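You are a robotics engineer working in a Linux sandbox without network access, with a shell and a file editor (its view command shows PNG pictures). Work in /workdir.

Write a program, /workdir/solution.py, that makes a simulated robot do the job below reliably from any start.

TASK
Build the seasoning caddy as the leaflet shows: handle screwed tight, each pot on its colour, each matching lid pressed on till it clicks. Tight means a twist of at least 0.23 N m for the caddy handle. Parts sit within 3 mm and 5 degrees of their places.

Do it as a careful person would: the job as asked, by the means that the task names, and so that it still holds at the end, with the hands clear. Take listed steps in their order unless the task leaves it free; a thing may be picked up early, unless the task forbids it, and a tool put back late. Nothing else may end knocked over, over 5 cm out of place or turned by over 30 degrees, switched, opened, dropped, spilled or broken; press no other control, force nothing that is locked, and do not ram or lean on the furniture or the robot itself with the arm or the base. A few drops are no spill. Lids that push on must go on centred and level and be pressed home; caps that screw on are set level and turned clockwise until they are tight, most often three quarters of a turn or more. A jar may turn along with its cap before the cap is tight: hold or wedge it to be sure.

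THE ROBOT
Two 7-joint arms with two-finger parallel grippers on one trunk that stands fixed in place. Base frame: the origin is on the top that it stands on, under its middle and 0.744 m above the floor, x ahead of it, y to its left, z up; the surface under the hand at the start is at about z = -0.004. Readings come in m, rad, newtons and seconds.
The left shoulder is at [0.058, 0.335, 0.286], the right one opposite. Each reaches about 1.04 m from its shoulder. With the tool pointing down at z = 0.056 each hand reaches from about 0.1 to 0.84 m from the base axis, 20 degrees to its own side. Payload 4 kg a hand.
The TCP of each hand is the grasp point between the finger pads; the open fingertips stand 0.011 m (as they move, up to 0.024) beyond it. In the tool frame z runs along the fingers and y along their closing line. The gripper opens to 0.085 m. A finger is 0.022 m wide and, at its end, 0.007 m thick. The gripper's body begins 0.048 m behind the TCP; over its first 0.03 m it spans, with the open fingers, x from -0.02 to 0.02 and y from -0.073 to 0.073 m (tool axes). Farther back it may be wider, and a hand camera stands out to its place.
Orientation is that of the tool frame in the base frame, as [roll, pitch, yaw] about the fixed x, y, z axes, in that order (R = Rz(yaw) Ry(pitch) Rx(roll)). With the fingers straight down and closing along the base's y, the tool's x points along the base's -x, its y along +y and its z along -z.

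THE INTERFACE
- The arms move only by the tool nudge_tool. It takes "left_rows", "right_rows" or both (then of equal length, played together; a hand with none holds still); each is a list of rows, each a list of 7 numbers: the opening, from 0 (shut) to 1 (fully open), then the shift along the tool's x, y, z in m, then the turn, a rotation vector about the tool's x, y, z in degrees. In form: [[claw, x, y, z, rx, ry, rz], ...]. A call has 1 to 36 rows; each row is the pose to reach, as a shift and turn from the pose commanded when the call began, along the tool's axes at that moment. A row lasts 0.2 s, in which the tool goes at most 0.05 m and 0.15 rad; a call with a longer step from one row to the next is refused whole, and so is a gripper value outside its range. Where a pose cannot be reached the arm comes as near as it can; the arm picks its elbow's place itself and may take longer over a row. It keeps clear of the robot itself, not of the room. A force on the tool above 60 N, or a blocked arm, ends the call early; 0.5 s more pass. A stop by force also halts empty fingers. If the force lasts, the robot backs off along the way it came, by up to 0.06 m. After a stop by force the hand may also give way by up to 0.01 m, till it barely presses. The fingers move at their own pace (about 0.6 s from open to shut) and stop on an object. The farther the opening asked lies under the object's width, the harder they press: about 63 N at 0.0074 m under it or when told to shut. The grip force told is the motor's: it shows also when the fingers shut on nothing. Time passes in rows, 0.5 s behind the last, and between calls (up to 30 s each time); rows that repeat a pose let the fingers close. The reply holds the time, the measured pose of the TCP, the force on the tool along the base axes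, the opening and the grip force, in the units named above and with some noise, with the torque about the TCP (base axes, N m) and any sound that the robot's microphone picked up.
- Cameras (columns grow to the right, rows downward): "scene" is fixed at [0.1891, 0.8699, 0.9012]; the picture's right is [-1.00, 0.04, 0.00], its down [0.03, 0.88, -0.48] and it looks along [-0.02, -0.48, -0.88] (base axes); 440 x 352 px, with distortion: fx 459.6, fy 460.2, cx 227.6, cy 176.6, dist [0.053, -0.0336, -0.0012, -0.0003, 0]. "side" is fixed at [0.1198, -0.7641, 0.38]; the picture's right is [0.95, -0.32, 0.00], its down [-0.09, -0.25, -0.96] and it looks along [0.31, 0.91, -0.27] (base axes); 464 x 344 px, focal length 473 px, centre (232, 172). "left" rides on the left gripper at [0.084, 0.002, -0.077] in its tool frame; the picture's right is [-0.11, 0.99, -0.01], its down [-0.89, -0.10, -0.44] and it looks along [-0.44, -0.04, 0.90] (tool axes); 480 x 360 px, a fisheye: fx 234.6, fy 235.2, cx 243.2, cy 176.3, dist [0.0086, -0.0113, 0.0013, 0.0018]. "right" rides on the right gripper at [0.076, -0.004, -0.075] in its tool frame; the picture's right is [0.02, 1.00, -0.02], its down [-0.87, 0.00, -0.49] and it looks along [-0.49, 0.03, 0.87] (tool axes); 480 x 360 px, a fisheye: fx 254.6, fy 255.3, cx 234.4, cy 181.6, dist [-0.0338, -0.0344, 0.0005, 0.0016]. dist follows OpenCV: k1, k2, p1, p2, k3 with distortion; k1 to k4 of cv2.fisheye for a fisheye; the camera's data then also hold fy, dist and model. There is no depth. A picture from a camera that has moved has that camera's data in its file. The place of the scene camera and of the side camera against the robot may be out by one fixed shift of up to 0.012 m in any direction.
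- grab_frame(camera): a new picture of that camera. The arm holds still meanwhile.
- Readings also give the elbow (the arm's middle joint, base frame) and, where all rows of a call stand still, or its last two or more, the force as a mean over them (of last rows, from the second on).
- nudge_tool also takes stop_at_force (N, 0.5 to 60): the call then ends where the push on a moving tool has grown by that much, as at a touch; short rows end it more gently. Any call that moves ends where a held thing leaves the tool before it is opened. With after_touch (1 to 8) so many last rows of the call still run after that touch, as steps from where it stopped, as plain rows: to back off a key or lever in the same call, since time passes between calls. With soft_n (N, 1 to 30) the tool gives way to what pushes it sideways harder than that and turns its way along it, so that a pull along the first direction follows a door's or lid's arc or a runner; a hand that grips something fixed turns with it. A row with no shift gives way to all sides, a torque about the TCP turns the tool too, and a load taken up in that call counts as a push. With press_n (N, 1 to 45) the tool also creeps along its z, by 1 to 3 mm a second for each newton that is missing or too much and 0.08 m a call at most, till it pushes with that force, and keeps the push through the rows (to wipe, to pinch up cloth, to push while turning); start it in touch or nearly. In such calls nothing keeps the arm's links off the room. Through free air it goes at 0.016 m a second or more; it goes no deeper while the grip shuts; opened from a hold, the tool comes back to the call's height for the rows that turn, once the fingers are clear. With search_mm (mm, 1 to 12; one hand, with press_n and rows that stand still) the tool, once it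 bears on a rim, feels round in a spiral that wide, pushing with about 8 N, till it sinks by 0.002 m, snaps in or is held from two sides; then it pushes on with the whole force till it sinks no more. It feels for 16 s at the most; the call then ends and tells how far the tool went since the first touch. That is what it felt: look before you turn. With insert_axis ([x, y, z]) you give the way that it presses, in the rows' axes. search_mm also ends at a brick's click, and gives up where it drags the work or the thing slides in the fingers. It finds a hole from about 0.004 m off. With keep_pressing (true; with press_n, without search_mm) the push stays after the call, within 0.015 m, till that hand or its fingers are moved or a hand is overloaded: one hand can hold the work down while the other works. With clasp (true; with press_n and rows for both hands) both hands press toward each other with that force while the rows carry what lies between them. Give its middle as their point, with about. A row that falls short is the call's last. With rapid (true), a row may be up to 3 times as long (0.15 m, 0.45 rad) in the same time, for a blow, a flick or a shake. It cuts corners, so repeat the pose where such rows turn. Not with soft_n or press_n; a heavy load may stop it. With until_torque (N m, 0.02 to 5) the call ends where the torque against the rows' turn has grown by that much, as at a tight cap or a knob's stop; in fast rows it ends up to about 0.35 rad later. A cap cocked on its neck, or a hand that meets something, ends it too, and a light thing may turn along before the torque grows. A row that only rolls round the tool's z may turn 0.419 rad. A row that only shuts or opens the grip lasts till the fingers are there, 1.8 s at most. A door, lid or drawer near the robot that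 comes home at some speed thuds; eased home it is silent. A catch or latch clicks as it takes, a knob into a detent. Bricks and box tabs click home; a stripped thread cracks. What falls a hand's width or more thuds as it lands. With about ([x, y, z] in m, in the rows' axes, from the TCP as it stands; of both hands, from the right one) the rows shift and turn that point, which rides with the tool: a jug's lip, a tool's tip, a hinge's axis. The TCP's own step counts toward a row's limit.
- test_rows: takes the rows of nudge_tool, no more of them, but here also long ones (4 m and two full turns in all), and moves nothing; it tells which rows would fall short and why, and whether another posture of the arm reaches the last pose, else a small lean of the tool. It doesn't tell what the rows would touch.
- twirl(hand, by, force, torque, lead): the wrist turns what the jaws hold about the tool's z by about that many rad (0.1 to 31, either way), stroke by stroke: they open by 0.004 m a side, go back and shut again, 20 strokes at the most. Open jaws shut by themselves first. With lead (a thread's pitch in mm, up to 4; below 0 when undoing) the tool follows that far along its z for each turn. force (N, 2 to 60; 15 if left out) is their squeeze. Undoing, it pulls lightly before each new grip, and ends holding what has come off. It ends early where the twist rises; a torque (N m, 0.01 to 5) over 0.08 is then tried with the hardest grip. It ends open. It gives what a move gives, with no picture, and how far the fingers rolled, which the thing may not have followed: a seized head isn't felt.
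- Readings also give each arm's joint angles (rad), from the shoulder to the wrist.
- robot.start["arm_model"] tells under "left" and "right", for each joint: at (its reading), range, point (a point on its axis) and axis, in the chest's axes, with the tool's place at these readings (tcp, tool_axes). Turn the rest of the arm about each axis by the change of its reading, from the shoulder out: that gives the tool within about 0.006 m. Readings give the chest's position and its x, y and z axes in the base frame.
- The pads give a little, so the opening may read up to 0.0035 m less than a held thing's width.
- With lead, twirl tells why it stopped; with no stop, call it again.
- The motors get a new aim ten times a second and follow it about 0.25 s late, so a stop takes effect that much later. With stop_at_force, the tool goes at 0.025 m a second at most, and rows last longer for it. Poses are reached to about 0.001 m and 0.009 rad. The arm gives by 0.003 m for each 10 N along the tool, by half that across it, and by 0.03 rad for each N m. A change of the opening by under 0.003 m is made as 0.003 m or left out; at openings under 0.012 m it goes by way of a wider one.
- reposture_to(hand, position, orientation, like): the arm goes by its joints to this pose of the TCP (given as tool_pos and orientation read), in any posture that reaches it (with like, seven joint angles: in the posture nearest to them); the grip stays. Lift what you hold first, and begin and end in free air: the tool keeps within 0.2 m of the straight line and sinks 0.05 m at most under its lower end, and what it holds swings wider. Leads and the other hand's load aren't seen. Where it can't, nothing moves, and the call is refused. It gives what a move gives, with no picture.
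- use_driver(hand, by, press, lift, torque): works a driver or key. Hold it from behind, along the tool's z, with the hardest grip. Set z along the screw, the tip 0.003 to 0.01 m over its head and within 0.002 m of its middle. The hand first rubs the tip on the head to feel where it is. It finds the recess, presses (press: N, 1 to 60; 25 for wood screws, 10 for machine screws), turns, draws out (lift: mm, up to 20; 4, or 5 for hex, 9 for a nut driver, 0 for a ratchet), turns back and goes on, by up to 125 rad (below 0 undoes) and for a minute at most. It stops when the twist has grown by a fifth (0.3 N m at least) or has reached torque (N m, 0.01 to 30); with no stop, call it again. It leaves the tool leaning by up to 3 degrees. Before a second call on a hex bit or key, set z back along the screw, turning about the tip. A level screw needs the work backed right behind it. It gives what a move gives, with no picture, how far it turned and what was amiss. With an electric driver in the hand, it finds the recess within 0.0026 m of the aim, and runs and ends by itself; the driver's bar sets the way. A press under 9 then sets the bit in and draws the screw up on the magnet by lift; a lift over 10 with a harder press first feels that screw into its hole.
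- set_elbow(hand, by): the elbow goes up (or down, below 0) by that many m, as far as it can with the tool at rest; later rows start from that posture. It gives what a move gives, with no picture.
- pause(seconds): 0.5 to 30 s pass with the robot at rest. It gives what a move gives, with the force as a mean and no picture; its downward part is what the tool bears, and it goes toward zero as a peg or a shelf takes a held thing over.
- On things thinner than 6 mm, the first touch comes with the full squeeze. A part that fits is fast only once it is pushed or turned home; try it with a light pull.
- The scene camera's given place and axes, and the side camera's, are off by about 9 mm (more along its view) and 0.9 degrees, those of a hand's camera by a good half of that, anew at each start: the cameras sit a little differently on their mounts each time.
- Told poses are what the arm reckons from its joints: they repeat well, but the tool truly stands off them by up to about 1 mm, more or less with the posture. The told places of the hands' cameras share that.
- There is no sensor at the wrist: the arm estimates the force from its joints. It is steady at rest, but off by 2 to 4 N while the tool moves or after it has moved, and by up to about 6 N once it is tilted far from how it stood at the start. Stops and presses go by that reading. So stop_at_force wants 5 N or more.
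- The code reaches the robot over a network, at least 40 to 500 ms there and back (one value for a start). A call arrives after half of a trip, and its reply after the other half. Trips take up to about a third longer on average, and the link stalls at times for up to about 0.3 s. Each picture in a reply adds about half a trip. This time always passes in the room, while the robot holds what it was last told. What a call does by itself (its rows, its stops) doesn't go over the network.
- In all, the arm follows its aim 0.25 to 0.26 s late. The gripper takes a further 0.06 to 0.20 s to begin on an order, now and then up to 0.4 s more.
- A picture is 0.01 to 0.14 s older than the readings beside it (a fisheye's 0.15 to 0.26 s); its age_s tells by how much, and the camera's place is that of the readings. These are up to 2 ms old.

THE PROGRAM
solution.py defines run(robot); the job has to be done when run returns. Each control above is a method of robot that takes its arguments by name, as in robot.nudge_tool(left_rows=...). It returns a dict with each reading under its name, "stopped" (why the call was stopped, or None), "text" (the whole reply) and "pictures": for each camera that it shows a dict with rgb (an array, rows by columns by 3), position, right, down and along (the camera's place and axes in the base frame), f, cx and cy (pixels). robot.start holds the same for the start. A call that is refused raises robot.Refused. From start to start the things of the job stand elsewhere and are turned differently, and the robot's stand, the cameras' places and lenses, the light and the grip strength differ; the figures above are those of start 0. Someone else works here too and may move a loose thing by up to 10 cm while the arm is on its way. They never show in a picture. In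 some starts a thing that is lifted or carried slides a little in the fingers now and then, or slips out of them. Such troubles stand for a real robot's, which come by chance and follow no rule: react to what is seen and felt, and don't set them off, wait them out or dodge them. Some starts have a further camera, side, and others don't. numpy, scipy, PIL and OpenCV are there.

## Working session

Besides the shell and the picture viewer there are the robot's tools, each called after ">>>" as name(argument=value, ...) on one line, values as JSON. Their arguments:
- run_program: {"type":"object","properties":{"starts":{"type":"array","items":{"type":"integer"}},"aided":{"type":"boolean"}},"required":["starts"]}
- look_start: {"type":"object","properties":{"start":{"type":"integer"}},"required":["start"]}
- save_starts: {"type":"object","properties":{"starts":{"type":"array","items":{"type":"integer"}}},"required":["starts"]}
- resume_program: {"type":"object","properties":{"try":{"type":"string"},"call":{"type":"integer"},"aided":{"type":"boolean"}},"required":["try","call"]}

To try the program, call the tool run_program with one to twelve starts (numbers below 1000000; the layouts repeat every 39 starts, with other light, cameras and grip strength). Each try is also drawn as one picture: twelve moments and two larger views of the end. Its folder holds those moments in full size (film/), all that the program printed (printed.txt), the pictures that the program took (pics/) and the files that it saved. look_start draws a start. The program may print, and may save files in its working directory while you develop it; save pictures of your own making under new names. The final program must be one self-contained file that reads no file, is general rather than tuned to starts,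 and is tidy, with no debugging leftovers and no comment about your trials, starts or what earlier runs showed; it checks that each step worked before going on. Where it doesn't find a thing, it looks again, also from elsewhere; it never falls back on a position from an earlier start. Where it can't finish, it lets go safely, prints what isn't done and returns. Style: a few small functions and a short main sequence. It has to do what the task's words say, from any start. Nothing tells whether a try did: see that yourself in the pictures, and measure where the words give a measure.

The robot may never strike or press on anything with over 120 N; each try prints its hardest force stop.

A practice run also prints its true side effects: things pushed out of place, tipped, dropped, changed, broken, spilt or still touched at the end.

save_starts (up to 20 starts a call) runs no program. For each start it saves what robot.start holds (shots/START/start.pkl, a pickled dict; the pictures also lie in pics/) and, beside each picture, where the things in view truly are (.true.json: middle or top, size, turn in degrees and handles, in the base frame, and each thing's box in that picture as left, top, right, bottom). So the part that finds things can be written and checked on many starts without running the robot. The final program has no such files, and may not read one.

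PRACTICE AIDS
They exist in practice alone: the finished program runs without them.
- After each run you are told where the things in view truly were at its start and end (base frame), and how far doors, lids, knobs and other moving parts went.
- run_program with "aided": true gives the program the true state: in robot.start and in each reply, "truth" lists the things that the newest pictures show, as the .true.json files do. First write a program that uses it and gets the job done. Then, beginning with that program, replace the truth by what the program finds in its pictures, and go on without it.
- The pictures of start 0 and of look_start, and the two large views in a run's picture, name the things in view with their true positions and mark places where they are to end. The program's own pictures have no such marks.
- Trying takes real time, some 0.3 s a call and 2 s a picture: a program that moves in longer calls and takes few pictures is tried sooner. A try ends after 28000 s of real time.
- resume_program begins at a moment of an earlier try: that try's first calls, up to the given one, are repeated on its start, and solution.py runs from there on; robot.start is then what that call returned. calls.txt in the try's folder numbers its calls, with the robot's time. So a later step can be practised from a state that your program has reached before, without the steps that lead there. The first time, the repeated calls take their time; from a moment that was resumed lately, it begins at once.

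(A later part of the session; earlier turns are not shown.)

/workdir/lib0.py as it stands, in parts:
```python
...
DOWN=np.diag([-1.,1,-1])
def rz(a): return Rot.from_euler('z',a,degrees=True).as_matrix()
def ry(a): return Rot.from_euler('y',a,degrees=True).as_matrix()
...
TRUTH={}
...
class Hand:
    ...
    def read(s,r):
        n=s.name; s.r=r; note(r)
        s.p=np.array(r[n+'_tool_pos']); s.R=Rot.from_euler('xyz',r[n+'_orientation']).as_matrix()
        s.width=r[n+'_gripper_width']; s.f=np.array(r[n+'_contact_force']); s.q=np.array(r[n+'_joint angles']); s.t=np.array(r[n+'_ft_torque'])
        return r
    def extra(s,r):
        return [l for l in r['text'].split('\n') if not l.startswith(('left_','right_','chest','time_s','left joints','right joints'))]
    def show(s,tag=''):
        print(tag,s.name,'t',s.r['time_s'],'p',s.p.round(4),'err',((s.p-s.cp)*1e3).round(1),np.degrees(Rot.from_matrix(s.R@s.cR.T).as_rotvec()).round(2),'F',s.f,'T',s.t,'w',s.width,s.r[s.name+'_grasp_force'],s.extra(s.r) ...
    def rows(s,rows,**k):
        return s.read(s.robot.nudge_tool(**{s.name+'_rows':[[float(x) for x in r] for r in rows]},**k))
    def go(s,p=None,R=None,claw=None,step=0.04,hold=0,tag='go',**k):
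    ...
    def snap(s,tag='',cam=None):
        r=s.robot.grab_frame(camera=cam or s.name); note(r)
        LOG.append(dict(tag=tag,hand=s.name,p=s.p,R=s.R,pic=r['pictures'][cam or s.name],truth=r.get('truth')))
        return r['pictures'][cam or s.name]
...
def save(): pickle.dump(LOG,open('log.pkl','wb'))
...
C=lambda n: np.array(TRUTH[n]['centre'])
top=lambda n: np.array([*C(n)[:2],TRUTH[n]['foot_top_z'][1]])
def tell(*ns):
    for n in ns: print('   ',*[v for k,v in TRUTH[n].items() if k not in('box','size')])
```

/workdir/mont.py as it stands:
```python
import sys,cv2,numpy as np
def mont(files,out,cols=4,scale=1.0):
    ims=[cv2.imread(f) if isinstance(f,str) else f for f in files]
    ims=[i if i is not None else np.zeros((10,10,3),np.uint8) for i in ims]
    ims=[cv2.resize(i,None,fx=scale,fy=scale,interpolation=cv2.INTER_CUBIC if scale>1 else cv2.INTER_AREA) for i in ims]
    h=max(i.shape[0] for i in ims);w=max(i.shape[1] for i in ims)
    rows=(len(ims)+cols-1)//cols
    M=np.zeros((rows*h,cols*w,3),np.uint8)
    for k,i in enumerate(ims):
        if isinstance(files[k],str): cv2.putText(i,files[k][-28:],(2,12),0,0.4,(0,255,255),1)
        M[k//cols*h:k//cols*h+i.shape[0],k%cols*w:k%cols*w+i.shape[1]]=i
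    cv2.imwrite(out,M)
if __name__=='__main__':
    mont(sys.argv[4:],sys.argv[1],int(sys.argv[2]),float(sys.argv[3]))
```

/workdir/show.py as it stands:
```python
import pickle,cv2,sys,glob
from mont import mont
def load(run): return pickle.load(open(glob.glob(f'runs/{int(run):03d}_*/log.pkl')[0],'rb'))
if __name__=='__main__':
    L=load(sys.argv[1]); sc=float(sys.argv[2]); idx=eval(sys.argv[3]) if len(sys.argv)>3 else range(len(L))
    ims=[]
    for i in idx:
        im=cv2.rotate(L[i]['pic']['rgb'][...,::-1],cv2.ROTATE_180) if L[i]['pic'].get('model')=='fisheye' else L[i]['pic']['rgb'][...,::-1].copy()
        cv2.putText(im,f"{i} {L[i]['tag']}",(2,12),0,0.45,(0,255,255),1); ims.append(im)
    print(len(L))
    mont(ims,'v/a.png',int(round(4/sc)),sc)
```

>>> resume_program(try="006_start13", call=129, aided=true)

```text
start 13: the program ran to its end; ended at 295 s after 62 calls; force stops 0; side effects: cd handle is still touched; cd handle was turned back after it was tightened; picture: runs/008_start13/film.png
truly, at the start (base frame, m): caddy base middle [0.362, 0.098, 0.044], turned -105.0 degrees; wooden spacer middle [0.353, 0.245, 0.014], turned -142.0 degrees; four hole plate middle [0.378, -0.166, 0.013], turned 10.0 degrees; yellow seasoning pot middle [0.308, 0.43, 0.033], turned 137.0 degrees; white seasoning pot middle [0.465, 0.479, 0.022], turned -111.0 degrees; red seasoning pot middle [0.242, 0.343, 0.022], turned 64.0 degrees; green seasoning pot middle [0.469, 0.388, 0.033], turned -135.0 degrees; caddy handle middle [0.234, 0.078, 0.01], turned -160.0 degrees; yellow pot lid middle [0.533, 0.29, 0.012], turned 73.0 degrees; white pot lid middle [0.219, 0.139, 0.005], turned -7.0 degrees; red pot lid middle [0.243, -0.231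, 0.013], turned 152.0 degrees; green pot lid middle [0.521, 0.176, 0.012], turned -162.0 degrees; bamboo board middle [0.376, 0.109, -0.004], turned -95.0 degrees; yellow t-shirt middle [0.399, 0.678, 0.022], its own corners (two of the hem, then the upper outer ends) [[0.396, 0.599, -0.008], [0.394, 0.671, -0.008], [0.501, 0.718, -0.009], [0.317, 0.63, -0.009]], the middle of its top edge [0.429, 0.759, -0.005], 21% lying open
truly, at the end (base frame, m): caddy base middle [0.363, 0.098, 0.044], turned -111.0 degrees; wooden spacer middle [0.363, 0.098, 0.033], turned -122.0 degrees; four hole plate middle [0.363, 0.098, 0.059], turned -20.0 degrees; yellow seasoning pot middle [0.309, 0.431, 0.033], turned 137.0 degrees; white seasoning pot middle [0.465, 0.479, 0.022], turned -111.0 degrees; red seasoning pot middle [0.242, 0.343, 0.022], turned 64.0 degrees; green seasoning pot middle [0.47, 0.39, 0.033], turned -135.0 degrees; caddy handle middle [0.363, 0.098, 0.11], turned 37.0 degrees; yellow pot lid middle [0.535, 0.29, 0.011], turned 72.0 degrees; white pot lid middle [0.219, 0.139, 0.005], turned -7.0 degrees; red pot lid middle [0.243, -0.232, 0.012], turned 150.0 degrees; green pot lid middle [0.523, 0.177, 0.012], turned -162.0 degrees; bamboo board middle [0.377, 0.11, -0.004], turned -95.0 degrees; yellow t-shirt middle [0.399, 0.678, 0.022], its own corners (two of the hem, then the upper outer ends) [[0.396, 0.599, -0.008], [0.394, 0.671, -0.008], [0.501, 0.718, -0.009], [0.317, 0.63, -0.009]], the middle of its top edge [0.429, 0.759, -0.005], 21% lying open
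 72.7 []
press [0.3618 0.099  0.0997] 140.3 [-3.2 -4.8 26.6] [ 0.25 -0.25 -0.13] 72.2 []
turn [0.3654 0.0982 0.0991] 20.1 [-0.3 -4.1 26.1] [-0.62 -0.43  0.05] 72.5 []
      [([0.363, 0.098, 0.11], -18.0), ([0.363, 0.098, 0.059], -20.0), ([0.363, 0.098, 0.044], -111.0)]
open [0.3641 0.0987 0.0995] 20.2 [-2.2  0.9  3.8] [ 0.02 -0.28  0.07] 0.1 []
shut [0.3616 0.0992 0.0997] 140.3 [-3.4 -3.9 27. ] [ 0.22 -0.36  0.  ] 72.0 []
more [0.3618 0.0993 0.0997] 136.1 [-3.7 -3.7 25.5] [ 0.25 -0.46  0.14] 72.9 []
more [0.362  0.0993 0.0997] 132.2 [-4.4 -4.  25.8] [ 0.25 -0.68  0.08] 72.4 []
      [([0.363, 0.097, 0.11], 94.0), ([0.363, 0.097, 0.059], -20.0), ([0.363, 0.097, 0.044], -111.0)]
more [0.3622 0.0994 0.0997] 128.0 [-4.6 -2.6 24.1] [ 0.07 -0.74  0.  ] 72.4 []
more [0.3624 0.0995 0.0997] 124.0 [-4.9 -2.9 25.1] [ 0.06 -0.69 -0.02] 73.2 []
      [([0.363, 0.098, 0.11], 86.0), ([0.363, 0.097, 0.059], -20.0), ([0.363, 0.098, 0.044], -111.0)]
more [0.3625 0.0996 0.0997] 120.2 [-2.9 -2.1 25.6] [ 0.13 -0.56 -0.06] 72.5 []
more [0.3626 0.0998 0.0995] 116.0 [-2.3 -1.9 24.4] [ 0.16 -0.62  0.01] 71.9 []
      [([0.363, 0.098, 0.11], 78.0), ([0.363, 0.097, 0.059], -20.0), ([0.363, 0.098, 0.044], -111.0)]
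more [0.3628 0.0999 0.0995] 112.3 [-2.6 -1.8 25.3] [ 0.06 -0.58  0.01] 72.9 []
more [0.3629 0.0999 0.0995] 108.3 [-2.8 -2.4 25.4] [ 0.   -0.53 -0.06] 72.3 []
      [([0.363, 0.098, 0.11], 70.0), ([0.363, 0.098, 0.059], -20.0), ([0.363, 0.098, 0.044], -111.0)]
more [0.3631 0.1    0.0995] 104.4 [-1.9 -1.7 24.9] [-0.02 -0.46  0.01] 72.3 []
more [0.3635 0.1001 0.0996] 100.3 [-0.5 -0.6 25.5] [ 0.08 -0.33 -0.08] 72.7 []
      [([0.363, 0.098, 0.11], 62.0), ([0.363, 0.098, 0.059], -20.0), ([0.363, 0.098, 0.044], -111.0)]
more [0.3636 0.1001 0.0996] 96.1 [-1.3 -0.1 25.2] [-0.18 -0.58 -0.06] 72.1 []
more [0.3638 0.1001 0.0996] 92.3 [-1.1  0.1 24.9] [-0.22 -0.39 -0.07] 72.2 []
      [([0.363, 0.098, 0.11], 54.0), ([0.363, 0.098, 0.059], -20.0), ([0.363, 0.098, 0.044], -111.0)]
more [0.3639 0.1    0.0996] 88.1 [-1.5  0.5 25.2] [-0.05 -0.44 -0.04] 72.2 []
more [0.3642 0.0999 0.0994] 83.8 [-1.3  0.4 24.5] [-0.32 -0.63  0.08] 72.5 []
      [([0.363, 0.098, 0.11], 45.0), ([0.363, 0.098, 0.059], -20.0), ([0.363, 0.098, 0.044], -111.0)]
more [0.3643 0.0998 0.0994] 80.3 [-2.4 -1.3 25.1] [-0.23 -0.78  0.  ] 72.8 []
more [0.3644 0.0998 0.0994] 76.0 [-1.3 -1.4 24.8] [-0.13 -0.78 -0.03] 72.2 []
      [([0.363, 0.098, 0.11], 37.0), ([0.363, 0.098, 0.059], -20.0), ([0.363, 0.098, 0.044], -111.0)]
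```

```bash
cd /workdir; cat runs/008*/printed.txt | cut -c1-250 | head -32
```

```text
press [0.363  0.0977 0.1492] 140.1 [-3.7 -5.2 24.1] [-0.03  0.18 -0.16] 74.9 []
turn [0.3642 0.098  0.1489] 19.9 [-4.1 -3.3 25.1] [-0.21 -0.25 -0.04] 75.2 []
      [([0.364, 0.098, 0.111], -11.0), ([0.364, 0.098, 0.059], -20.0), ([0.364, 0.098, 0.044], -110.0)]
open [0.3638 0.0977 0.1489] 19.8 [ 0.1 -0.1  1.4] [ 0.05 -0.12 -0.05] 0.2 []
shut [0.3629 0.0979 0.1353] 139.8 [-0.8  0.2  0.4] [ 0.06 -0.23 -0.05] 79.9 []
press [0.3629 0.098  0.1353] 139.8 [-5.5 -6.7 24.5] [-0.2  -0.04 -0.05] 80.0 []
turn [0.3642 0.098  0.1351] 20.0 [-3.5 -6.8 25.9] [ 0.1  -0.48 -0.03] 79.3 []
      [([0.364, 0.098, 0.111], -131.0), ([0.364, 0.098, 0.059], -20.0), ([0.364, 0.098, 0.044], -110.0)]
open [0.3634 0.0973 0.1348] 20.0 [-0.2 -0.5 -0.1] [ 0.18 -0.12 -0.1 ] 0.0 []
shut [0.3629 0.0977 0.1204] 140.0 [-0.9 -0.3  0.6] [ 0.06 -0.23 -0.05] 77.2 []
press [0.3631 0.0978 0.1187] 140.0 [-2.3 -5.8 21.5] [-0.05 -0.09 -0.08] 72.1 []
turn [0.3638 0.0981 0.1181] 20.0 [-2.8 -7.  25.2] [ 0.2  -0.26  0.01] 72.5 []
      [([0.363, 0.098, 0.11], 109.0), ([0.363, 0.098, 0.059], -20.0), ([0.363, 0.098, 0.044], -111.0)]
open [0.3636 0.0977 0.1182] 20.0 [ 0.2 -0.7  0.6] [ 0.22 -0.08  0.01] 0.1 []
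shut [0.3627 0.0976 0.1044] 140.1 [ 0.8 -0.2  0.7] [ 0.02  0.   -0.03] 74.5 []
press [0.3627 0.0977 0.1043] 140.1 [-2.5 -7.6 24.8] [-0.12  0.19 -0.04] 74.5 []
turn [0.364  0.098  0.1037] 20.2 [-3.6 -6.8 25.7] [ 0.03 -0.15  0.  ] 73.8 []
      [([0.363, 0.097, 0.11], -11.0), ([0.363, 0.097, 0.059], -20.0), ([0.363, 0.097, 0.044], -111.0)]
open [0.3641 0.0981 0.1036] 20.2 [-1.3 -1.  -0.1] [ 0.22 -0.17 -0.06] 0.1 []
shut [0.3622 0.0986 0.0996] 140.1 [-3.6 -3.4 19.1] [ 0.1  -0.34 -0.05] 72.3 []
press [0.3623 0.0986 0.0997] 140.1 [-4.2 -5.1 24.6] [ 0.04 -0.31 -0.05] 72.3 []
turn [0.3647 0.0982 0.0993] 20.0 [-1.7 -5.2 22.8] [-0.03 -0.64  0.13] 72.8 []
      [([0.363, 0.098, 0.11], -17.0), ([0.363, 0.098, 0.059], -20.0), ([0.363, 0.098, 0.044], -111.0)]
open [0.3654 0.0983 0.0998] 20.1 [-1.5 -0.4  0.9] [ 0.16 -0.32  0.01] 0.2 []
shut [0.3618 0.099  0.0997] 140.3 [-3.1 -4.6 25.8] [ 0.27 -0.23 -0.12] 72.7 []
press [0.3618 0.099  0.0997] 140.3 [-3.2 -4.8 26.6] [ 0.25 -0.25 -0.13] 72.2 []
turn [0.3654 0.0982 0.0991] 20.1 [-0.3 -4.1 26.1] [-0.62 -0.43  0.05] 72.5 []
      [([0.363, 0.098, 0.11], -18.0), ([0.363, 0.098, 0.059], -20.0), ([0.363, 0.098, 0.044], -111.0)]
open [0.3641 0.0987 0.0995] 20.2 [-2.2  0.9  3.8] [ 0.02 -0.28  0.07] 0.1 []
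shut [0.3616 0.0992 0.0997] 140.3 [-3.4 -3.9 27. ] [ 0.22 -0.36  0.  ] 72.0 []
more [0.3618 0.0993 0.0997] 136.1 [-3.7 -3.7 25.5] [ 0.25 -0.46  0.14] 72.9 []
more [0.362  0.0993 0.0997] 132.2 [-4.4 -4.  25.8] [ 0.25 -0.68  0.08] 72.4 []
```

```bash
cd /workdir; cat lib0.py > solution.py; cat >> solution.py <<'E'
def run(robot):
    L,H=Hand(robot,'left'),Hand(robot,'right')
    N=('caddy handle','four hole plate','caddy base')
    def rep(tag):
        print(tag,H.p.round(4),round(np.degrees(H.r['right_orientation'][2]),1),H.f,H.t,H.r['right_grasp_force'],[e[:150] for e in H.extra(H.r)])
    def tl():
        L.snap(); print('     ',[(TRUTH[n]['centre'],TRUTH[n]['yaw']) for n in N],TRUTH[N[0]]['foot_top_z'])
    try:
        n=0
        for k in range(9):
            H.rows([[0]*7]*3,press_n=20); rep('press')
            H.rows([[0,0,0,0,0,0,5*i] for i in range(1,25)],press_n=20,until_torque=.35); rep('turn'); tl()
            if H.r['stopped']: break
            H.rows([[.6]+[0]*6,[.6,0,0,-.015,0,0,0]]); rep('open')
            H.rows([[.6,0,0,0,0,0,-20*i] for i in range(1,7)]); 
            H.rows([[.6,0,0,H.p[2]-.148,0,0,0]]); 
            H.rows([[0]*7]); rep('shut')
        for k in range(12):
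            H.rows([[0,0,0,0,0,0,i] for i in (1,2,3,4,4,4,4)],press_n=20); rep('more')
            if k%2: tl()
    finally: save()
E
```

```text
(no output)
```

>>> resume_program(try="006_start13", call=129, aided=true)

```text
start 13: the program ran to its end; ended at 284 s after 58 calls; force stops 0; side effects: cd handle is still touched; picture: runs/009_start13/film.png
truly, at the start (base frame, m): caddy base middle [0.362, 0.098, 0.044], turned -105.0 degrees; wooden spacer middle [0.353, 0.245, 0.014], turned -142.0 degrees; four hole plate middle [0.378, -0.166, 0.013], turned 10.0 degrees; yellow seasoning pot middle [0.308, 0.43, 0.033], turned 137.0 degrees; white seasoning pot middle [0.465, 0.479, 0.022], turned -111.0 degrees; red seasoning pot middle [0.242, 0.343, 0.022], turned 64.0 degrees; green seasoning pot middle [0.469, 0.388, 0.033], turned -135.0 degrees; caddy handle middle [0.234, 0.078, 0.01], turned -160.0 degrees; yellow pot lid middle [0.533, 0.29, 0.012], turned 73.0 degrees; white pot lid middle [0.219, 0.139, 0.005], turned -7.0 degrees; red pot lid middle [0.243, -0.231, 0.013], turned 152.0 degrees; green pot lid middle [0.521, 0.176, 0.012], turned -162.0 degrees; bamboo board middle [0.376, 0.109, -0.004], turned -95.0 degrees; yellow t-shirt middle [0.399, 0.678, 0.022], its own corners (two of the hem, then the upper outer ends) [[0.396, 0.599, -0.008], [0.394, 0.671, -0.008], [0.501, 0.718, -0.009], [0.317, 0.63, -0.009]], the middle of its top edge [0.429, 0.759, -0.005], 21% lying open
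truly, at the end (base frame, m): caddy base middle [0.364, 0.101, 0.044], turned -138.0 degrees; wooden spacer middle [0.364, 0.101, 0.033], turned -149.0 degrees; four hole plate middle [0.364, 0.101, 0.059], turned -48.0 degrees; yellow seasoning pot middle [0.309, 0.431, 0.033], turned 137.0 degrees; white seasoning pot middle [0.465, 0.479, 0.022], turned -111.0 degrees; red seasoning pot middle [0.242, 0.343, 0.022], turned 64.0 degrees; green seasoning pot middle [0.47, 0.389, 0.033], turned -135.0 degrees; caddy handle middle [0.364, 0.101, 0.109], turned 127.0 degrees; yellow pot lid middle [0.534, 0.29, 0.011], turned 73.0 degrees; white pot lid middle [0.219, 0.139, 0.005], turned -7.0 degrees; red pot lid middle [0.243, -0.232, 0.012], turned 151.0 degrees; green pot lid middle [0.523, 0.176, 0.012], turned -162.0 degrees; bamboo board middle [0.376, 0.11, -0.004], turned -95.0 degrees; yellow t-shirt middle [0.399, 0.678, 0.022], its own corners (two of the hem, then the upper outer ends) [[0.396, 0.599, -0.008], [0.394, 0.671, -0.008], [0.501, 0.718, -0.009], [0.317, 0.63, -0.009]], the middle of its top edge [0.429, 0.759, -0.005], 21% lying open
6  0.6] [ 0.14 -0.06 -0.07] 79.9 []
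press [0.3622 0.0974 0.1478] 140.0 [-1.3 -5.6 20.1] [-0.04  0.12 -0.06] 79.6 []
turn [0.3638 0.0974 0.1475] 20.1 [-1.2 -7.1 20.4] [ 0.06 -0.07 -0.04] 79.7 []
      [([0.363, 0.097, 0.109], -130.0), ([0.363, 0.097, 0.059], -20.0), ([0.363, 0.097, 0.044], -111.0)] [0.071, 0.148]
open [0.3623 0.0976 0.1517] 20.1 [-0.2 -0.3  0. ] [ 0.12 -0.13 -0.07] 0.1 []
shut [0.3626 0.0969 0.1484] 140.0 [-0.7 -0.9  1. ] [ 0.25 -0.24  0.03] 77.0 []
press [0.3626 0.097  0.1484] 140.0 [-2.  -5.5 19.1] [ 0.09 -0.09  0.03] 75.9 []
turn [0.3632 0.0974 0.1481] 82.2 [-1.1 -2.1  2.4] [0.23 0.03 0.02] 76.9 ['stopped in row 13 (right hand): the torque grew by the amount asked; the commanded pose is now the measured one']
      [([0.363, 0.097, 0.109], 172.0), ([0.363, 0.097, 0.059], -19.0), ([0.363, 0.097, 0.044], -109.0)] [0.071, 0.147]
more [0.3631 0.0987 0.1481] 79.4 [-1.9 -5.  19.6] [ 0.14 -0.01  0.47] 76.4 []
more [0.363  0.0991 0.1481] 75.4 [-0.9 -3.5 18.8] [ 0.27 -0.06  0.52] 75.7 []
      [([0.363, 0.099, 0.109], 165.0), ([0.363, 0.099, 0.059], -20.0), ([0.363, 0.099, 0.044], -110.0)] [0.071, 0.147]
more [0.363  0.1002 0.1478] 71.5 [-2.4 -2.9 20.9] [ 0.16 -0.3   0.62] 76.1 []
more [0.3627 0.1008 0.148 ] 67.5 [-2.2 -2.8 20.5] [ 0.01 -0.4   0.66] 75.2 []
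      [([0.363, 0.1, 0.109], 157.0), ([0.363, 0.101, 0.058], -23.0), ([0.363, 0.1, 0.044], -113.0)] [0.071, 0.147]
more [0.3627 0.1009 0.1479] 63.9 [ 0.  -2.  19.3] [ 0.26 -0.09  0.6 ] 74.7 []
more [0.3629 0.1013 0.1478] 59.6 [-0.5 -1.3 20. ] [ 0.39 -0.13  0.5 ] 73.6 []
      [([0.363, 0.101, 0.109], 150.0), ([0.363, 0.101, 0.058], -28.0), ([0.363, 0.101, 0.044], -118.0)] [0.071, 0.147]
more [0.3634 0.1016 0.1475] 55.6 [-0.3 -2.2 21.4] [0.59 0.03 0.42] 73.4 []
more [0.3638 0.101  0.1474] 51.6 [ 0.8  0.3 18.9] [-0.15 -0.63  0.66] 72.5 []
      [([0.364, 0.101, 0.109], 142.0), ([0.364, 0.101, 0.058], -34.0), ([0.364, 0.101, 0.044], -124.0)] [0.071, 0.147]
more [0.3637 0.101  0.1473] 47.4 [-1.3 -0.3 19.7] [ 0.34 -0.09  0.41] 72.1 []
more [0.3638 0.1011 0.1472] 43.4 [ 0.6 -0.5 21.4] [-0.06 -0.14  0.23] 71.8 []
      [([0.364, 0.101, 0.109], 135.0), ([0.364, 0.101, 0.058], -41.0), ([0.364, 0.101, 0.044], -131.0)] [0.071, 0.147]
more [0.364  0.1012 0.1471] 39.1 [ 0.2  0.3 19.1] [-0.45 -0.5   0.44] 70.8 []
more [0.364  0.1007 0.147 ] 35.0 [ 0.3 -1.1 18.3] [ 0.36 -0.12  0.77] 69.6 []
      [([0.364, 0.101, 0.109], 127.0), ([0.364, 0.101, 0.058], -48.0), ([0.364, 0.101, 0.044], -138.0)] [0.071, 0.147]
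```

```bash
cd /workdir; grep -v more runs/009*/printed.txt | cut -c1-250 | head -40
```

```text
press [0.363  0.0977 0.1493] 140.1 [-3.1 -4.5 20.5] [ 0.01  0.15 -0.17] 74.9 []
turn [0.3641 0.0979 0.1489] 19.9 [-3.3 -2.7 21.3] [-0.17 -0.28 -0.04] 75.2 []
      [([0.364, 0.098, 0.111], -11.0), ([0.364, 0.098, 0.059], -20.0), ([0.364, 0.098, 0.044], -110.0)] [0.073, 0.149]
open [0.3631 0.0973 0.1526] 19.9 [-0.8  0.   1.2] [ 0.02 -0.15 -0.13] 0.2 []
shut [0.3635 0.0976 0.1479] 140.0 [-0.1 -0.1  0.5] [ 0.14 -0.01  0.  ] 79.9 []
press [0.3636 0.0976 0.1479] 140.0 [-2.5 -4.5 20.4] [-0.11  0.2   0.  ] 79.5 []
turn [0.3637 0.0976 0.1475] 19.9 [-3.1 -6.2 19.2] [ 0.29 -0.13 -0.1 ] 79.1 []
      [([0.363, 0.098, 0.111], -131.0), ([0.363, 0.098, 0.059], -20.0), ([0.363, 0.098, 0.044], -111.0)] [0.072, 0.149]
open [0.363  0.0975 0.1517] 19.9 [ 0.1 -1.5  0.7] [ 0.21 -0.06 -0.14] 0.0 []
shut [0.3631 0.0973 0.1474] 140.0 [-0.2 -0.6  1.8] [ 0.13 -0.28 -0.05] 79.4 []
press [0.3632 0.0974 0.1474] 140.0 [-2.1 -5.3 19.4] [-0.04 -0.11 -0.05] 80.3 []
turn [0.3634 0.0975 0.1469] 20.2 [-3.5 -5.3 19.7] [ 0.11 -0.42 -0.07] 79.3 []
      [([0.363, 0.097, 0.11], 109.0), ([0.363, 0.097, 0.059], -20.0), ([0.363, 0.097, 0.044], -111.0)] [0.072, 0.148]
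open [0.3627 0.0982 0.1509] 20.2 [-0.8 -1.  -0.1] [ 0.2  -0.3  -0.04] 0.0 []
shut [0.3627 0.0975 0.1487] 140.0 [-1.3 -0.1  0.6] [-0.06 -0.28  0.03] 79.2 []
press [0.3627 0.0976 0.1486] 140.0 [-2.7 -4.7 19.9] [-0.26 -0.11  0.03] 79.9 []
turn [0.3635 0.0979 0.148 ] 20.1 [-2.8 -5.3 19.6] [ 0.05 -0.3   0.05] 79.9 []
      [([0.363, 0.097, 0.11], -11.0), ([0.363, 0.098, 0.059], -20.0), ([0.363, 0.097, 0.044], -111.0)] [0.071, 0.148]
open [0.3621 0.098  0.1514] 20.1 [-0.7  0.   0. ] [ 0.11 -0.24 -0.06] 0.0 []
shut [0.3622 0.0973 0.1478] 140.0 [ 0.5 -0.6  0.6] [ 0.14 -0.06 -0.07] 79.9 []
press [0.3622 0.0974 0.1478] 140.0 [-1.3 -5.6 20.1] [-0.04  0.12 -0.06] 79.6 []
turn [0.3638 0.0974 0.1475] 20.1 [-1.2 -7.1 20.4] [ 0.06 -0.07 -0.04] 79.7 []
      [([0.363, 0.097, 0.109], -130.0), ([0.363, 0.097, 0.059], -20.0), ([0.363, 0.097, 0.044], -111.0)] [0.071, 0.148]
open [0.3623 0.0976 0.1517] 20.1 [-0.2 -0.3  0. ] [ 0.12 -0.13 -0.07] 0.1 []
shut [0.3626 0.0969 0.1484] 140.0 [-0.7 -0.9  1. ] [ 0.25 -0.24  0.03] 77.0 []
press [0.3626 0.097  0.1484] 140.0 [-2.  -5.5 19.1] [ 0.09 -0.09  0.03] 75.9 []
turn [0.3632 0.0974 0.1481] 82.2 [-1.1 -2.1  2.4] [0.23 0.03 0.02] 76.9 ['stopped in row 13 (right hand): the torque grew by the amount asked; the commanded pose is now the measured one']
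      [([0.363, 0.097, 0.109], 172.0), ([0.363, 0.097, 0.059], -19.0), ([0.363, 0.097, 0.044], -109.0)] [0.071, 0.147]
      [([0.363, 0.099, 0.109], 165.0), ([0.363, 0.099, 0.059], -20.0), ([0.363, 0.099, 0.044], -110.0)] [0.071, 0.147]
      [([0.363, 0.1, 0.109], 157.0), ([0.363, 0.101, 0.058], -23.0), ([0.363, 0.1, 0.044], -113.0)] [0.071, 0.147]
      [([0.363, 0.101, 0.109], 150.0), ([0.363, 0.101, 0.058], -28.0), ([0.363, 0.101, 0.044], -118.0)] [0.071, 0.147]
      [([0.364, 0.101, 0.109], 142.0), ([0.364, 0.101, 0.058], -34.0), ([0.364, 0.101, 0.044], -124.0)] [0.071, 0.147]
      [([0.364, 0.101, 0.109], 135.0), ([0.364, 0.101, 0.058], -41.0), ([0.364, 0.101, 0.044], -131.0)] [0.071, 0.147]
      [([0.364, 0.101, 0.109], 127.0), ([0.364, 0.101, 0.058], -48.0), ([0.364, 0.101, 0.044], -138.0)] [0.071, 0.147]
```

```bash
cd /workdir; sed -n 166,171p runs/009*/calls.txt; cat >> lib0.py <<'E'
def repo(H,p,R,like=None):
    k={} if like is None else dict(like=like)
    H.read(H.robot.reposture_to(hand=H.name,position=[float(x) for x in p],orientation=list(Rot.from_matrix(R).as_euler('xyz')),**k)); H.cp,H.cR=np.array(p,float),R; H.show('rep'); print(H.q)
E
cat lib0.py > solution.py; cat >> solution.py <<'E'
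def run(robot):
    L,H=Hand(robot,'left'),Hand(robot,'right')
    try:
        H.go(claw=.6); H.go(H.cp+Z*.1); H.go([.35,-.2,.25],rz(60)@DOWN,1); H.snap(); L.go(L.cp+Z*.1); 
        repo(L,[.45,.45,.2],rz(-270)@DOWN,[0,.5,0,1.7,0,1,2]); L.snap()
        T=top('white seasoning pot'); L.go(T+Z*.06,claw=.85,hold=1); L.snap(); L.go(T+Z*.002); L.go(claw=.046/.085); L.snap(); L.go(T+Z*.2); L.snap()
        B=top('caddy base'); yaw=TRUTH['caddy base']['yaw']+90
        W=B+rz(yaw)@np.array([-.036,-.036,-.084+.013])*1.033; R=rz(yaw+45)@DOWN
        L.go([.25,.15,.25],R); L.go(W+Z*.2);L.go(W+Z*.115,hold=1); L.snap(); H.snap()
        L.go(W+Z*.06,step=.005,stop_at_force=6); L.snap(); tell('white seasoning pot'); L.go(claw=.75); L.go(W+Z*.2); L.snap(); tell('white seasoning pot','caddy base')
        T=top('white pot lid'); L.go(T+Z*.17,rz(-270)@DOWN,.45);L.go(T+Z*.06,hold=1); L.snap(); L.go(T+Z*.011); L.go(claw=0); L.snap(); L.go(T+Z*.15); tell('white pot lid')
        L.go([.25,0,.18],rz(0)@DOWN); L.go([.3,-.03,.18],hold=1);L.snap(); tell('white pot lid')
        H.go([.3,-.18,.25],rz(90)@ry(-60)@DOWN)
        for dz in (0,-.02,.02):
            c=C('white pot lid')+[0,-.16,dz]; H.go(c-H.cR@H.camp,hold=1); H.snap()
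        H.go(H.cp+[0,-.03,-.03])
        T=top('white seasoning pot'); L.go(T+Z*.06,R,hold=1); L.snap(); H.snap()
        L.go(T+Z*.02,step=.003,stop_at_force=5); H.snap(); tell('white pot lid','white seasoning pot')
        for f in (5,10,15,20,30,40):
            L.rows([[0]*7]*4,press_n=f); L.show(f); H.snap(); tell('white pot lid','white seasoning pot')
        print(L.r.keys())
    finally: save()
E
```

```text
166 251.9 s nudge_tool
167 253.2 s nudge_tool
168 256.5 s nudge_tool
169 256.7 s grab_frame
170 258.9 s nudge_tool
171 260.9 s nudge_tool
```

>>> resume_program(try="009_start13", call=169, aided=true)

```text
start 13: the program ran to its end; ended at 332 s after 60 calls; force stops 0; side effects: cd lid white is still touched; picture: runs/010_start13/film.png
truly, at the start (base frame, m): caddy base middle [0.362, 0.098, 0.044], turned -105.0 degrees; wooden spacer middle [0.353, 0.245, 0.014], turned -142.0 degrees; four hole plate middle [0.378, -0.166, 0.013], turned 10.0 degrees; yellow seasoning pot middle [0.308, 0.43, 0.033], turned 137.0 degrees; white seasoning pot middle [0.465, 0.479, 0.022], turned -111.0 degrees; red seasoning pot middle [0.242, 0.343, 0.022], turned 64.0 degrees; green seasoning pot middle [0.469, 0.388, 0.033], turned -135.0 degrees; caddy handle middle [0.234, 0.078, 0.01], turned -160.0 degrees; yellow pot lid middle [0.533, 0.29, 0.012], turned 73.0 degrees; white pot lid middle [0.219, 0.139, 0.005], turned -7.0 degrees; red pot lid middle [0.243, -0.231, 0.013], turned 152.0 degrees; green pot lid middle [0.521, 0.176, 0.012], turned -162.0 degrees; bamboo board middle [0.376, 0.109, -0.004], turned -95.0 degrees; yellow t-shirt middle [0.399, 0.678, 0.022], its own corners (two of the hem, then the upper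 outer ends) [[0.396, 0.599, -0.008], [0.394, 0.671, -0.008], [0.501, 0.718, -0.009], [0.317, 0.63, -0.009]], the middle of its top edge [0.429, 0.759, -0.005], 21% lying open
truly, at the end (base frame, m): caddy base middle [0.363, 0.097, 0.044], turned -109.0 degrees; four hole plate middle [0.363, 0.097, 0.058], turned -19.0 degrees; yellow seasoning pot middle [0.309, 0.431, 0.033], turned 137.0 degrees; white seasoning pot middle [0.317, 0.072, 0.047], turned -176.0 degrees; red seasoning pot middle [0.242, 0.343, 0.022], turned 64.0 degrees; green seasoning pot middle [0.47, 0.389, 0.033], turned -135.0 degrees; caddy handle middle [0.363, 0.097, 0.109], turned 172.0 degrees; yellow pot lid middle [0.534, 0.29, 0.011], turned 73.0 degrees; white pot lid middle [0.317, 0.072, 0.088], turned -71.0 degrees; red pot lid middle [0.243, -0.232, 0.012], turned 151.0 degrees; green pot lid middle [0.522, 0.176, 0.012], turned -162.0 degrees; bamboo board middle [0.377, 0.11, -0.004], turned -95.0 degrees; caddy leaflet middle [0.595, -0.344, 0.125], turned -94.0 degrees; tea towel middle [0.287, -0.467, 0.011], its own corners [[0.33, -0.388, 0.0], [0.391, -0.522, -0.002], [0.261, -0.492, 0.037], [0.236, -0.357, -0.009]], 27% lying open
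-1.4  3.4 -2.1] T [-0.46 -0.32 -0.25] w 0.0172 79.5 ["stopped in row 10 (left hand): the force on the tool changed by as much as was asked; the commanded pose now lies on the row's line, as far along as the tool got"]
    white pot lid [0.316, 0.072, 0.089] -71.0 0 [0.074, 0.105]
    white seasoning pot [0.316, 0.073, 0.047] -176.0 0 [0.015, 0.079]
5 left t 322.9 p [0.3169 0.0728 0.1141] err [ 0.4 -0.1 -0.2] [-0.08 -0.1  -0.  ] F [-1.6  3.6  4.9] T [-0.45 -0.22 -0.29] w 0.0172 79.6 []
    white pot lid [0.316, 0.072, 0.089] -71.0 0 [0.074, 0.104]
    white seasoning pot [0.316, 0.073, 0.047] -176.0 0 [0.015, 0.079]
10 left t 324.6 p [0.3167 0.0729 0.1133] err [ 0.2  0.  -1. ] [ 0.07 -0.15 -0.  ] F [-1.6  5.4  8.9] T [-0.3  -0.19 -0.16] w 0.0172 79.8 ['heard: snap']
    white pot lid [0.316, 0.073, 0.088] -71.0 0 [0.073, 0.103]
    white seasoning pot [0.316, 0.073, 0.047] -176.0 0 [0.015, 0.079]
15 left t 326.4 p [0.3168 0.0728 0.1132] err [ 0.3 -0.1 -1.1] [ 0.07 -0.15 -0.  ] F [-2.1  6.2 13.5] T [-0.31 -0.21 -0.16] w 0.0172 79.8 []
    white pot lid [0.316, 0.072, 0.088] -71.0 0 [0.073, 0.103]
    white seasoning pot [0.316, 0.073, 0.047] -176.0 0 [0.015, 0.079]
20 left t 328.2 p [0.3169 0.0728 0.1132] err [ 0.4 -0.1 -1.1] [ 0.02 -0.18  0.11] F [-2.   5.6 17.6] T [-0.29 -0.16 -0.11] w 0.0172 79.9 []
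    white pot lid [0.316, 0.072, 0.088] -71.0 0 [0.073, 0.103]
    white seasoning pot [0.316, 0.072, 0.047] -176.0 0 [0.015, 0.079]
30 left t 330.0 p [0.317  0.0726 0.1131] err [ 0.5 -0.3 -1.2] [ 0.07 -0.15 -0.  ] F [-3.7  7.4 29.5] T [-0.21 -0.02 -0.08] w 0.0172 79.6 []
    white pot lid [0.317, 0.072, 0.088] -71.0 0 [0.073, 0.103]
    white seasoning pot [0.317, 0.072, 0.047] -176.0 0 [0.015, 0.079]
40 left t 331.7 p [0.317  0.0724 0.1131] err [ 0.5 -0.5 -1.2] [-0.03 -0.2  -0.  ] F [-5.1  9.2 39.5] T [-0.16  0.02 -0.08] w 0.0172 79.4 []
    white pot lid [0.317, 0.072, 0.088] -71.0 0 [0.073, 0.103]
    white seasoning pot [0.317, 0.072, 0.047] -176.0 0 [0.015, 0.079]
dict_keys(['stopped', 'text', 'time_s', 'left_tool_pos', 'left_orientation', 'left_contact_force', 'left_mean force', 'left_ft_torque', 'left_gripper_width', 'left_grasp_force', 'left_joint angles', 'left_elbow', 'right_tool_pos', 'right_orientation', 'right_contact_force', 'right_mean force', 'right_ft_torque', 'right_gripper_width', 'right_grasp_force', 'right_joint angles', 'right_elbow', "left joints allow a turn about the tool's z of", 'chest position', 'chest axes', 'truth', 'pictures'])
```

```bash
cd /workdir; cat runs/010*/printed.txt | sed -E 's/T \[[^]]*\] //' | cut -c1-220 | sed -n 5,32p;  python3 show.py 10 1 "[2,3,4,5,7,8,9,10,11,12,13,14,15,16,17,-1]"
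```

```text
rep left t 275.1 p [0.4501 0.4502 0.2003] err [0.1 0.2 0.3] [-0.    0.09  0.1 ] F [-1.5  1.4 -1. ] w 0.0853 0.2 []
[-0.157  0.351  0.194  1.799 -0.077  1.     1.95 ]
go left t 276.8 p [0.4646 0.479  0.1135] err [-0.4  0.  -0.5] [-0.    0.21  0.22] F [ 0.2 -0.1 -0.5] w 0.0725 0.0 []
go left t 278.2 p [0.4653 0.4793 0.0564] err [0.3 0.3 0.4] [-0.    0.15  0.1 ] F [ 1.3 -0.7 -1.8] w 0.0725 0.0 []
go left t 280.0 p [0.4651 0.4792 0.0565] err [0.1 0.2 0.5] [-0.    0.15  0.1 ] F [ 0.7 -0.8 -2.5] w 0.0517 47.2 []
go left t 282.1 p [0.4643 0.4788 0.2544] err [-0.7 -0.2  0.4] [-0.    0.15  0.1 ] F [-1.2  1.2 -3. ] w 0.0517 46.8 []
go left t 285.1 p [0.2493 0.1488 0.2504] err [-0.7 -1.2  0.4] [ 0.03  0.14 -0.13] F [ 0.2 -0.2 -2.5] w 0.0517 46.3 []
go left t 286.5 p [0.316  0.0737 0.2143] err [ 0.3 -0.2 -0.4] [-0.13  0.06 -0.01] F [ 0.4  0.9 -3.2] w 0.0517 46.4 []
go left t 288.0 p [0.3151 0.0743 0.1294] err [-0.6  0.4 -0.3] [-0.12  0.2   0.1 ] F [ 1.3  0.4 -3.4] w 0.0517 47.1 []
go left t 291.8 p [0.3154 0.0739 0.0816] err [-0.3 -0.   6.9] [-0.12  0.2   0.1 ] F [-1.4  0.6 -2.5] w 0.0517 46.7 ["stopped in row 12 (left hand): the force on the tool changed by as much as was asked; the commanded pos
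    white seasoning pot [0.315, 0.074, 0.047] -175.0 0 [0.015, 0.08]
go left t 293.2 p [0.3156 0.0737 0.0818] err [ 0.2 -0.2  0.2] [0. 0. 0.] F [-1.5  0.4 -0.4] w 0.064 0.0 []
go left t 294.7 p [0.3155 0.0738 0.2147] err [-0.2 -0.1  0. ] [-0.11 -0.18  0.  ] F [-0.1 -0.1  0. ] w 0.064 0.0 []
    white seasoning pot [0.316, 0.073, 0.047] -175.0 0 [0.015, 0.079]
    caddy base [0.363, 0.097, 0.044] -109.0 0 [0.001, 0.088]
go left t 297.3 p [0.2186 0.1388 0.1899] err [-0.4 -0.2 -0.1] [ 0.11 -0.32 -0.13] F [-0.5 -0.7 -1.3] w 0.038 0.0 []
go left t 298.8 p [0.2195 0.1386 0.0795] err [ 0.5 -0.4 -0.5] [ 0.23 -0.21 -0.18] F [-0.2 -0.2  0.7] w 0.038 0.1 []
go left t 300.2 p [0.2198 0.1396 0.0304] err [ 0.8  0.6 -0.6] [ 0.23 -0.09 -0.18] F [ 0.1  0.6 -0.6] w 0.038 0.0 []
go left t 301.4 p [0.2196 0.1398 0.0305] err [ 0.6  0.8 -0.5] [ 0.23 -0.21 -0.18] F [ 0.1  0.6 -0.1] w 0.0172 79.6 []
go left t 303.2 p [0.2188 0.1398 0.1697] err [-0.2  0.8 -0.3] [ 0.23 -0.21 -0.18] F [-3.3  1.5 -1.4] w 0.0172 79.7 []
    white pot lid [0.219, 0.139, 0.145] -7.0 0 [0.13, 0.16]
go left t 306.3 p [ 0.2498 -0.0006  0.1785] err [-0.2 -0.6 -1.5] [ 0.21 -0.29  0.21] F [ 0.   0.1 -2.5] w 0.0172 79.8 []
go left t 307.6 p [ 0.3004 -0.0304  0.179 ] err [ 0.4 -0.4 -1. ] [ 0.21 -0.29  0.21] F [-1.1 -0.4 -1.1] w 0.0172 80.1 []
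    white pot lid [0.299, -0.03, 0.154] -97.0 1 [0.139, 0.17]
go right t 310.4 p [ 0.2998 -0.1806  0.2491] err [-0.2 -0.6 -0.9] [ 0.68 -0.35 -0.12] F [-1.8 -0.3  0.6] w 0.0853 0.1 []
go right t 311.9 p [ 0.3025 -0.0802  0.1849] err [-0.2  0.2 -0.2] [ 0.39 -0.22 -0.05] F [-1.5 -2.3  0.4] w 0.0853 0.0 []
go right t 313.3 p [ 0.3029 -0.08    0.1653] err [0.2 0.4 0.2] [ 0.51 -0.24 -0.1 ] F [-1.2 -0.5  0.2] w 0.0853 0.0 []
go right t 314.6 p [ 0.3028 -0.0802  0.2056] err [0.1 0.2 0.5] [ 0.39 -0.3  -0.14] F [-0.5 -1.6 -0.8] w 0.0853 0.0 []
24
```

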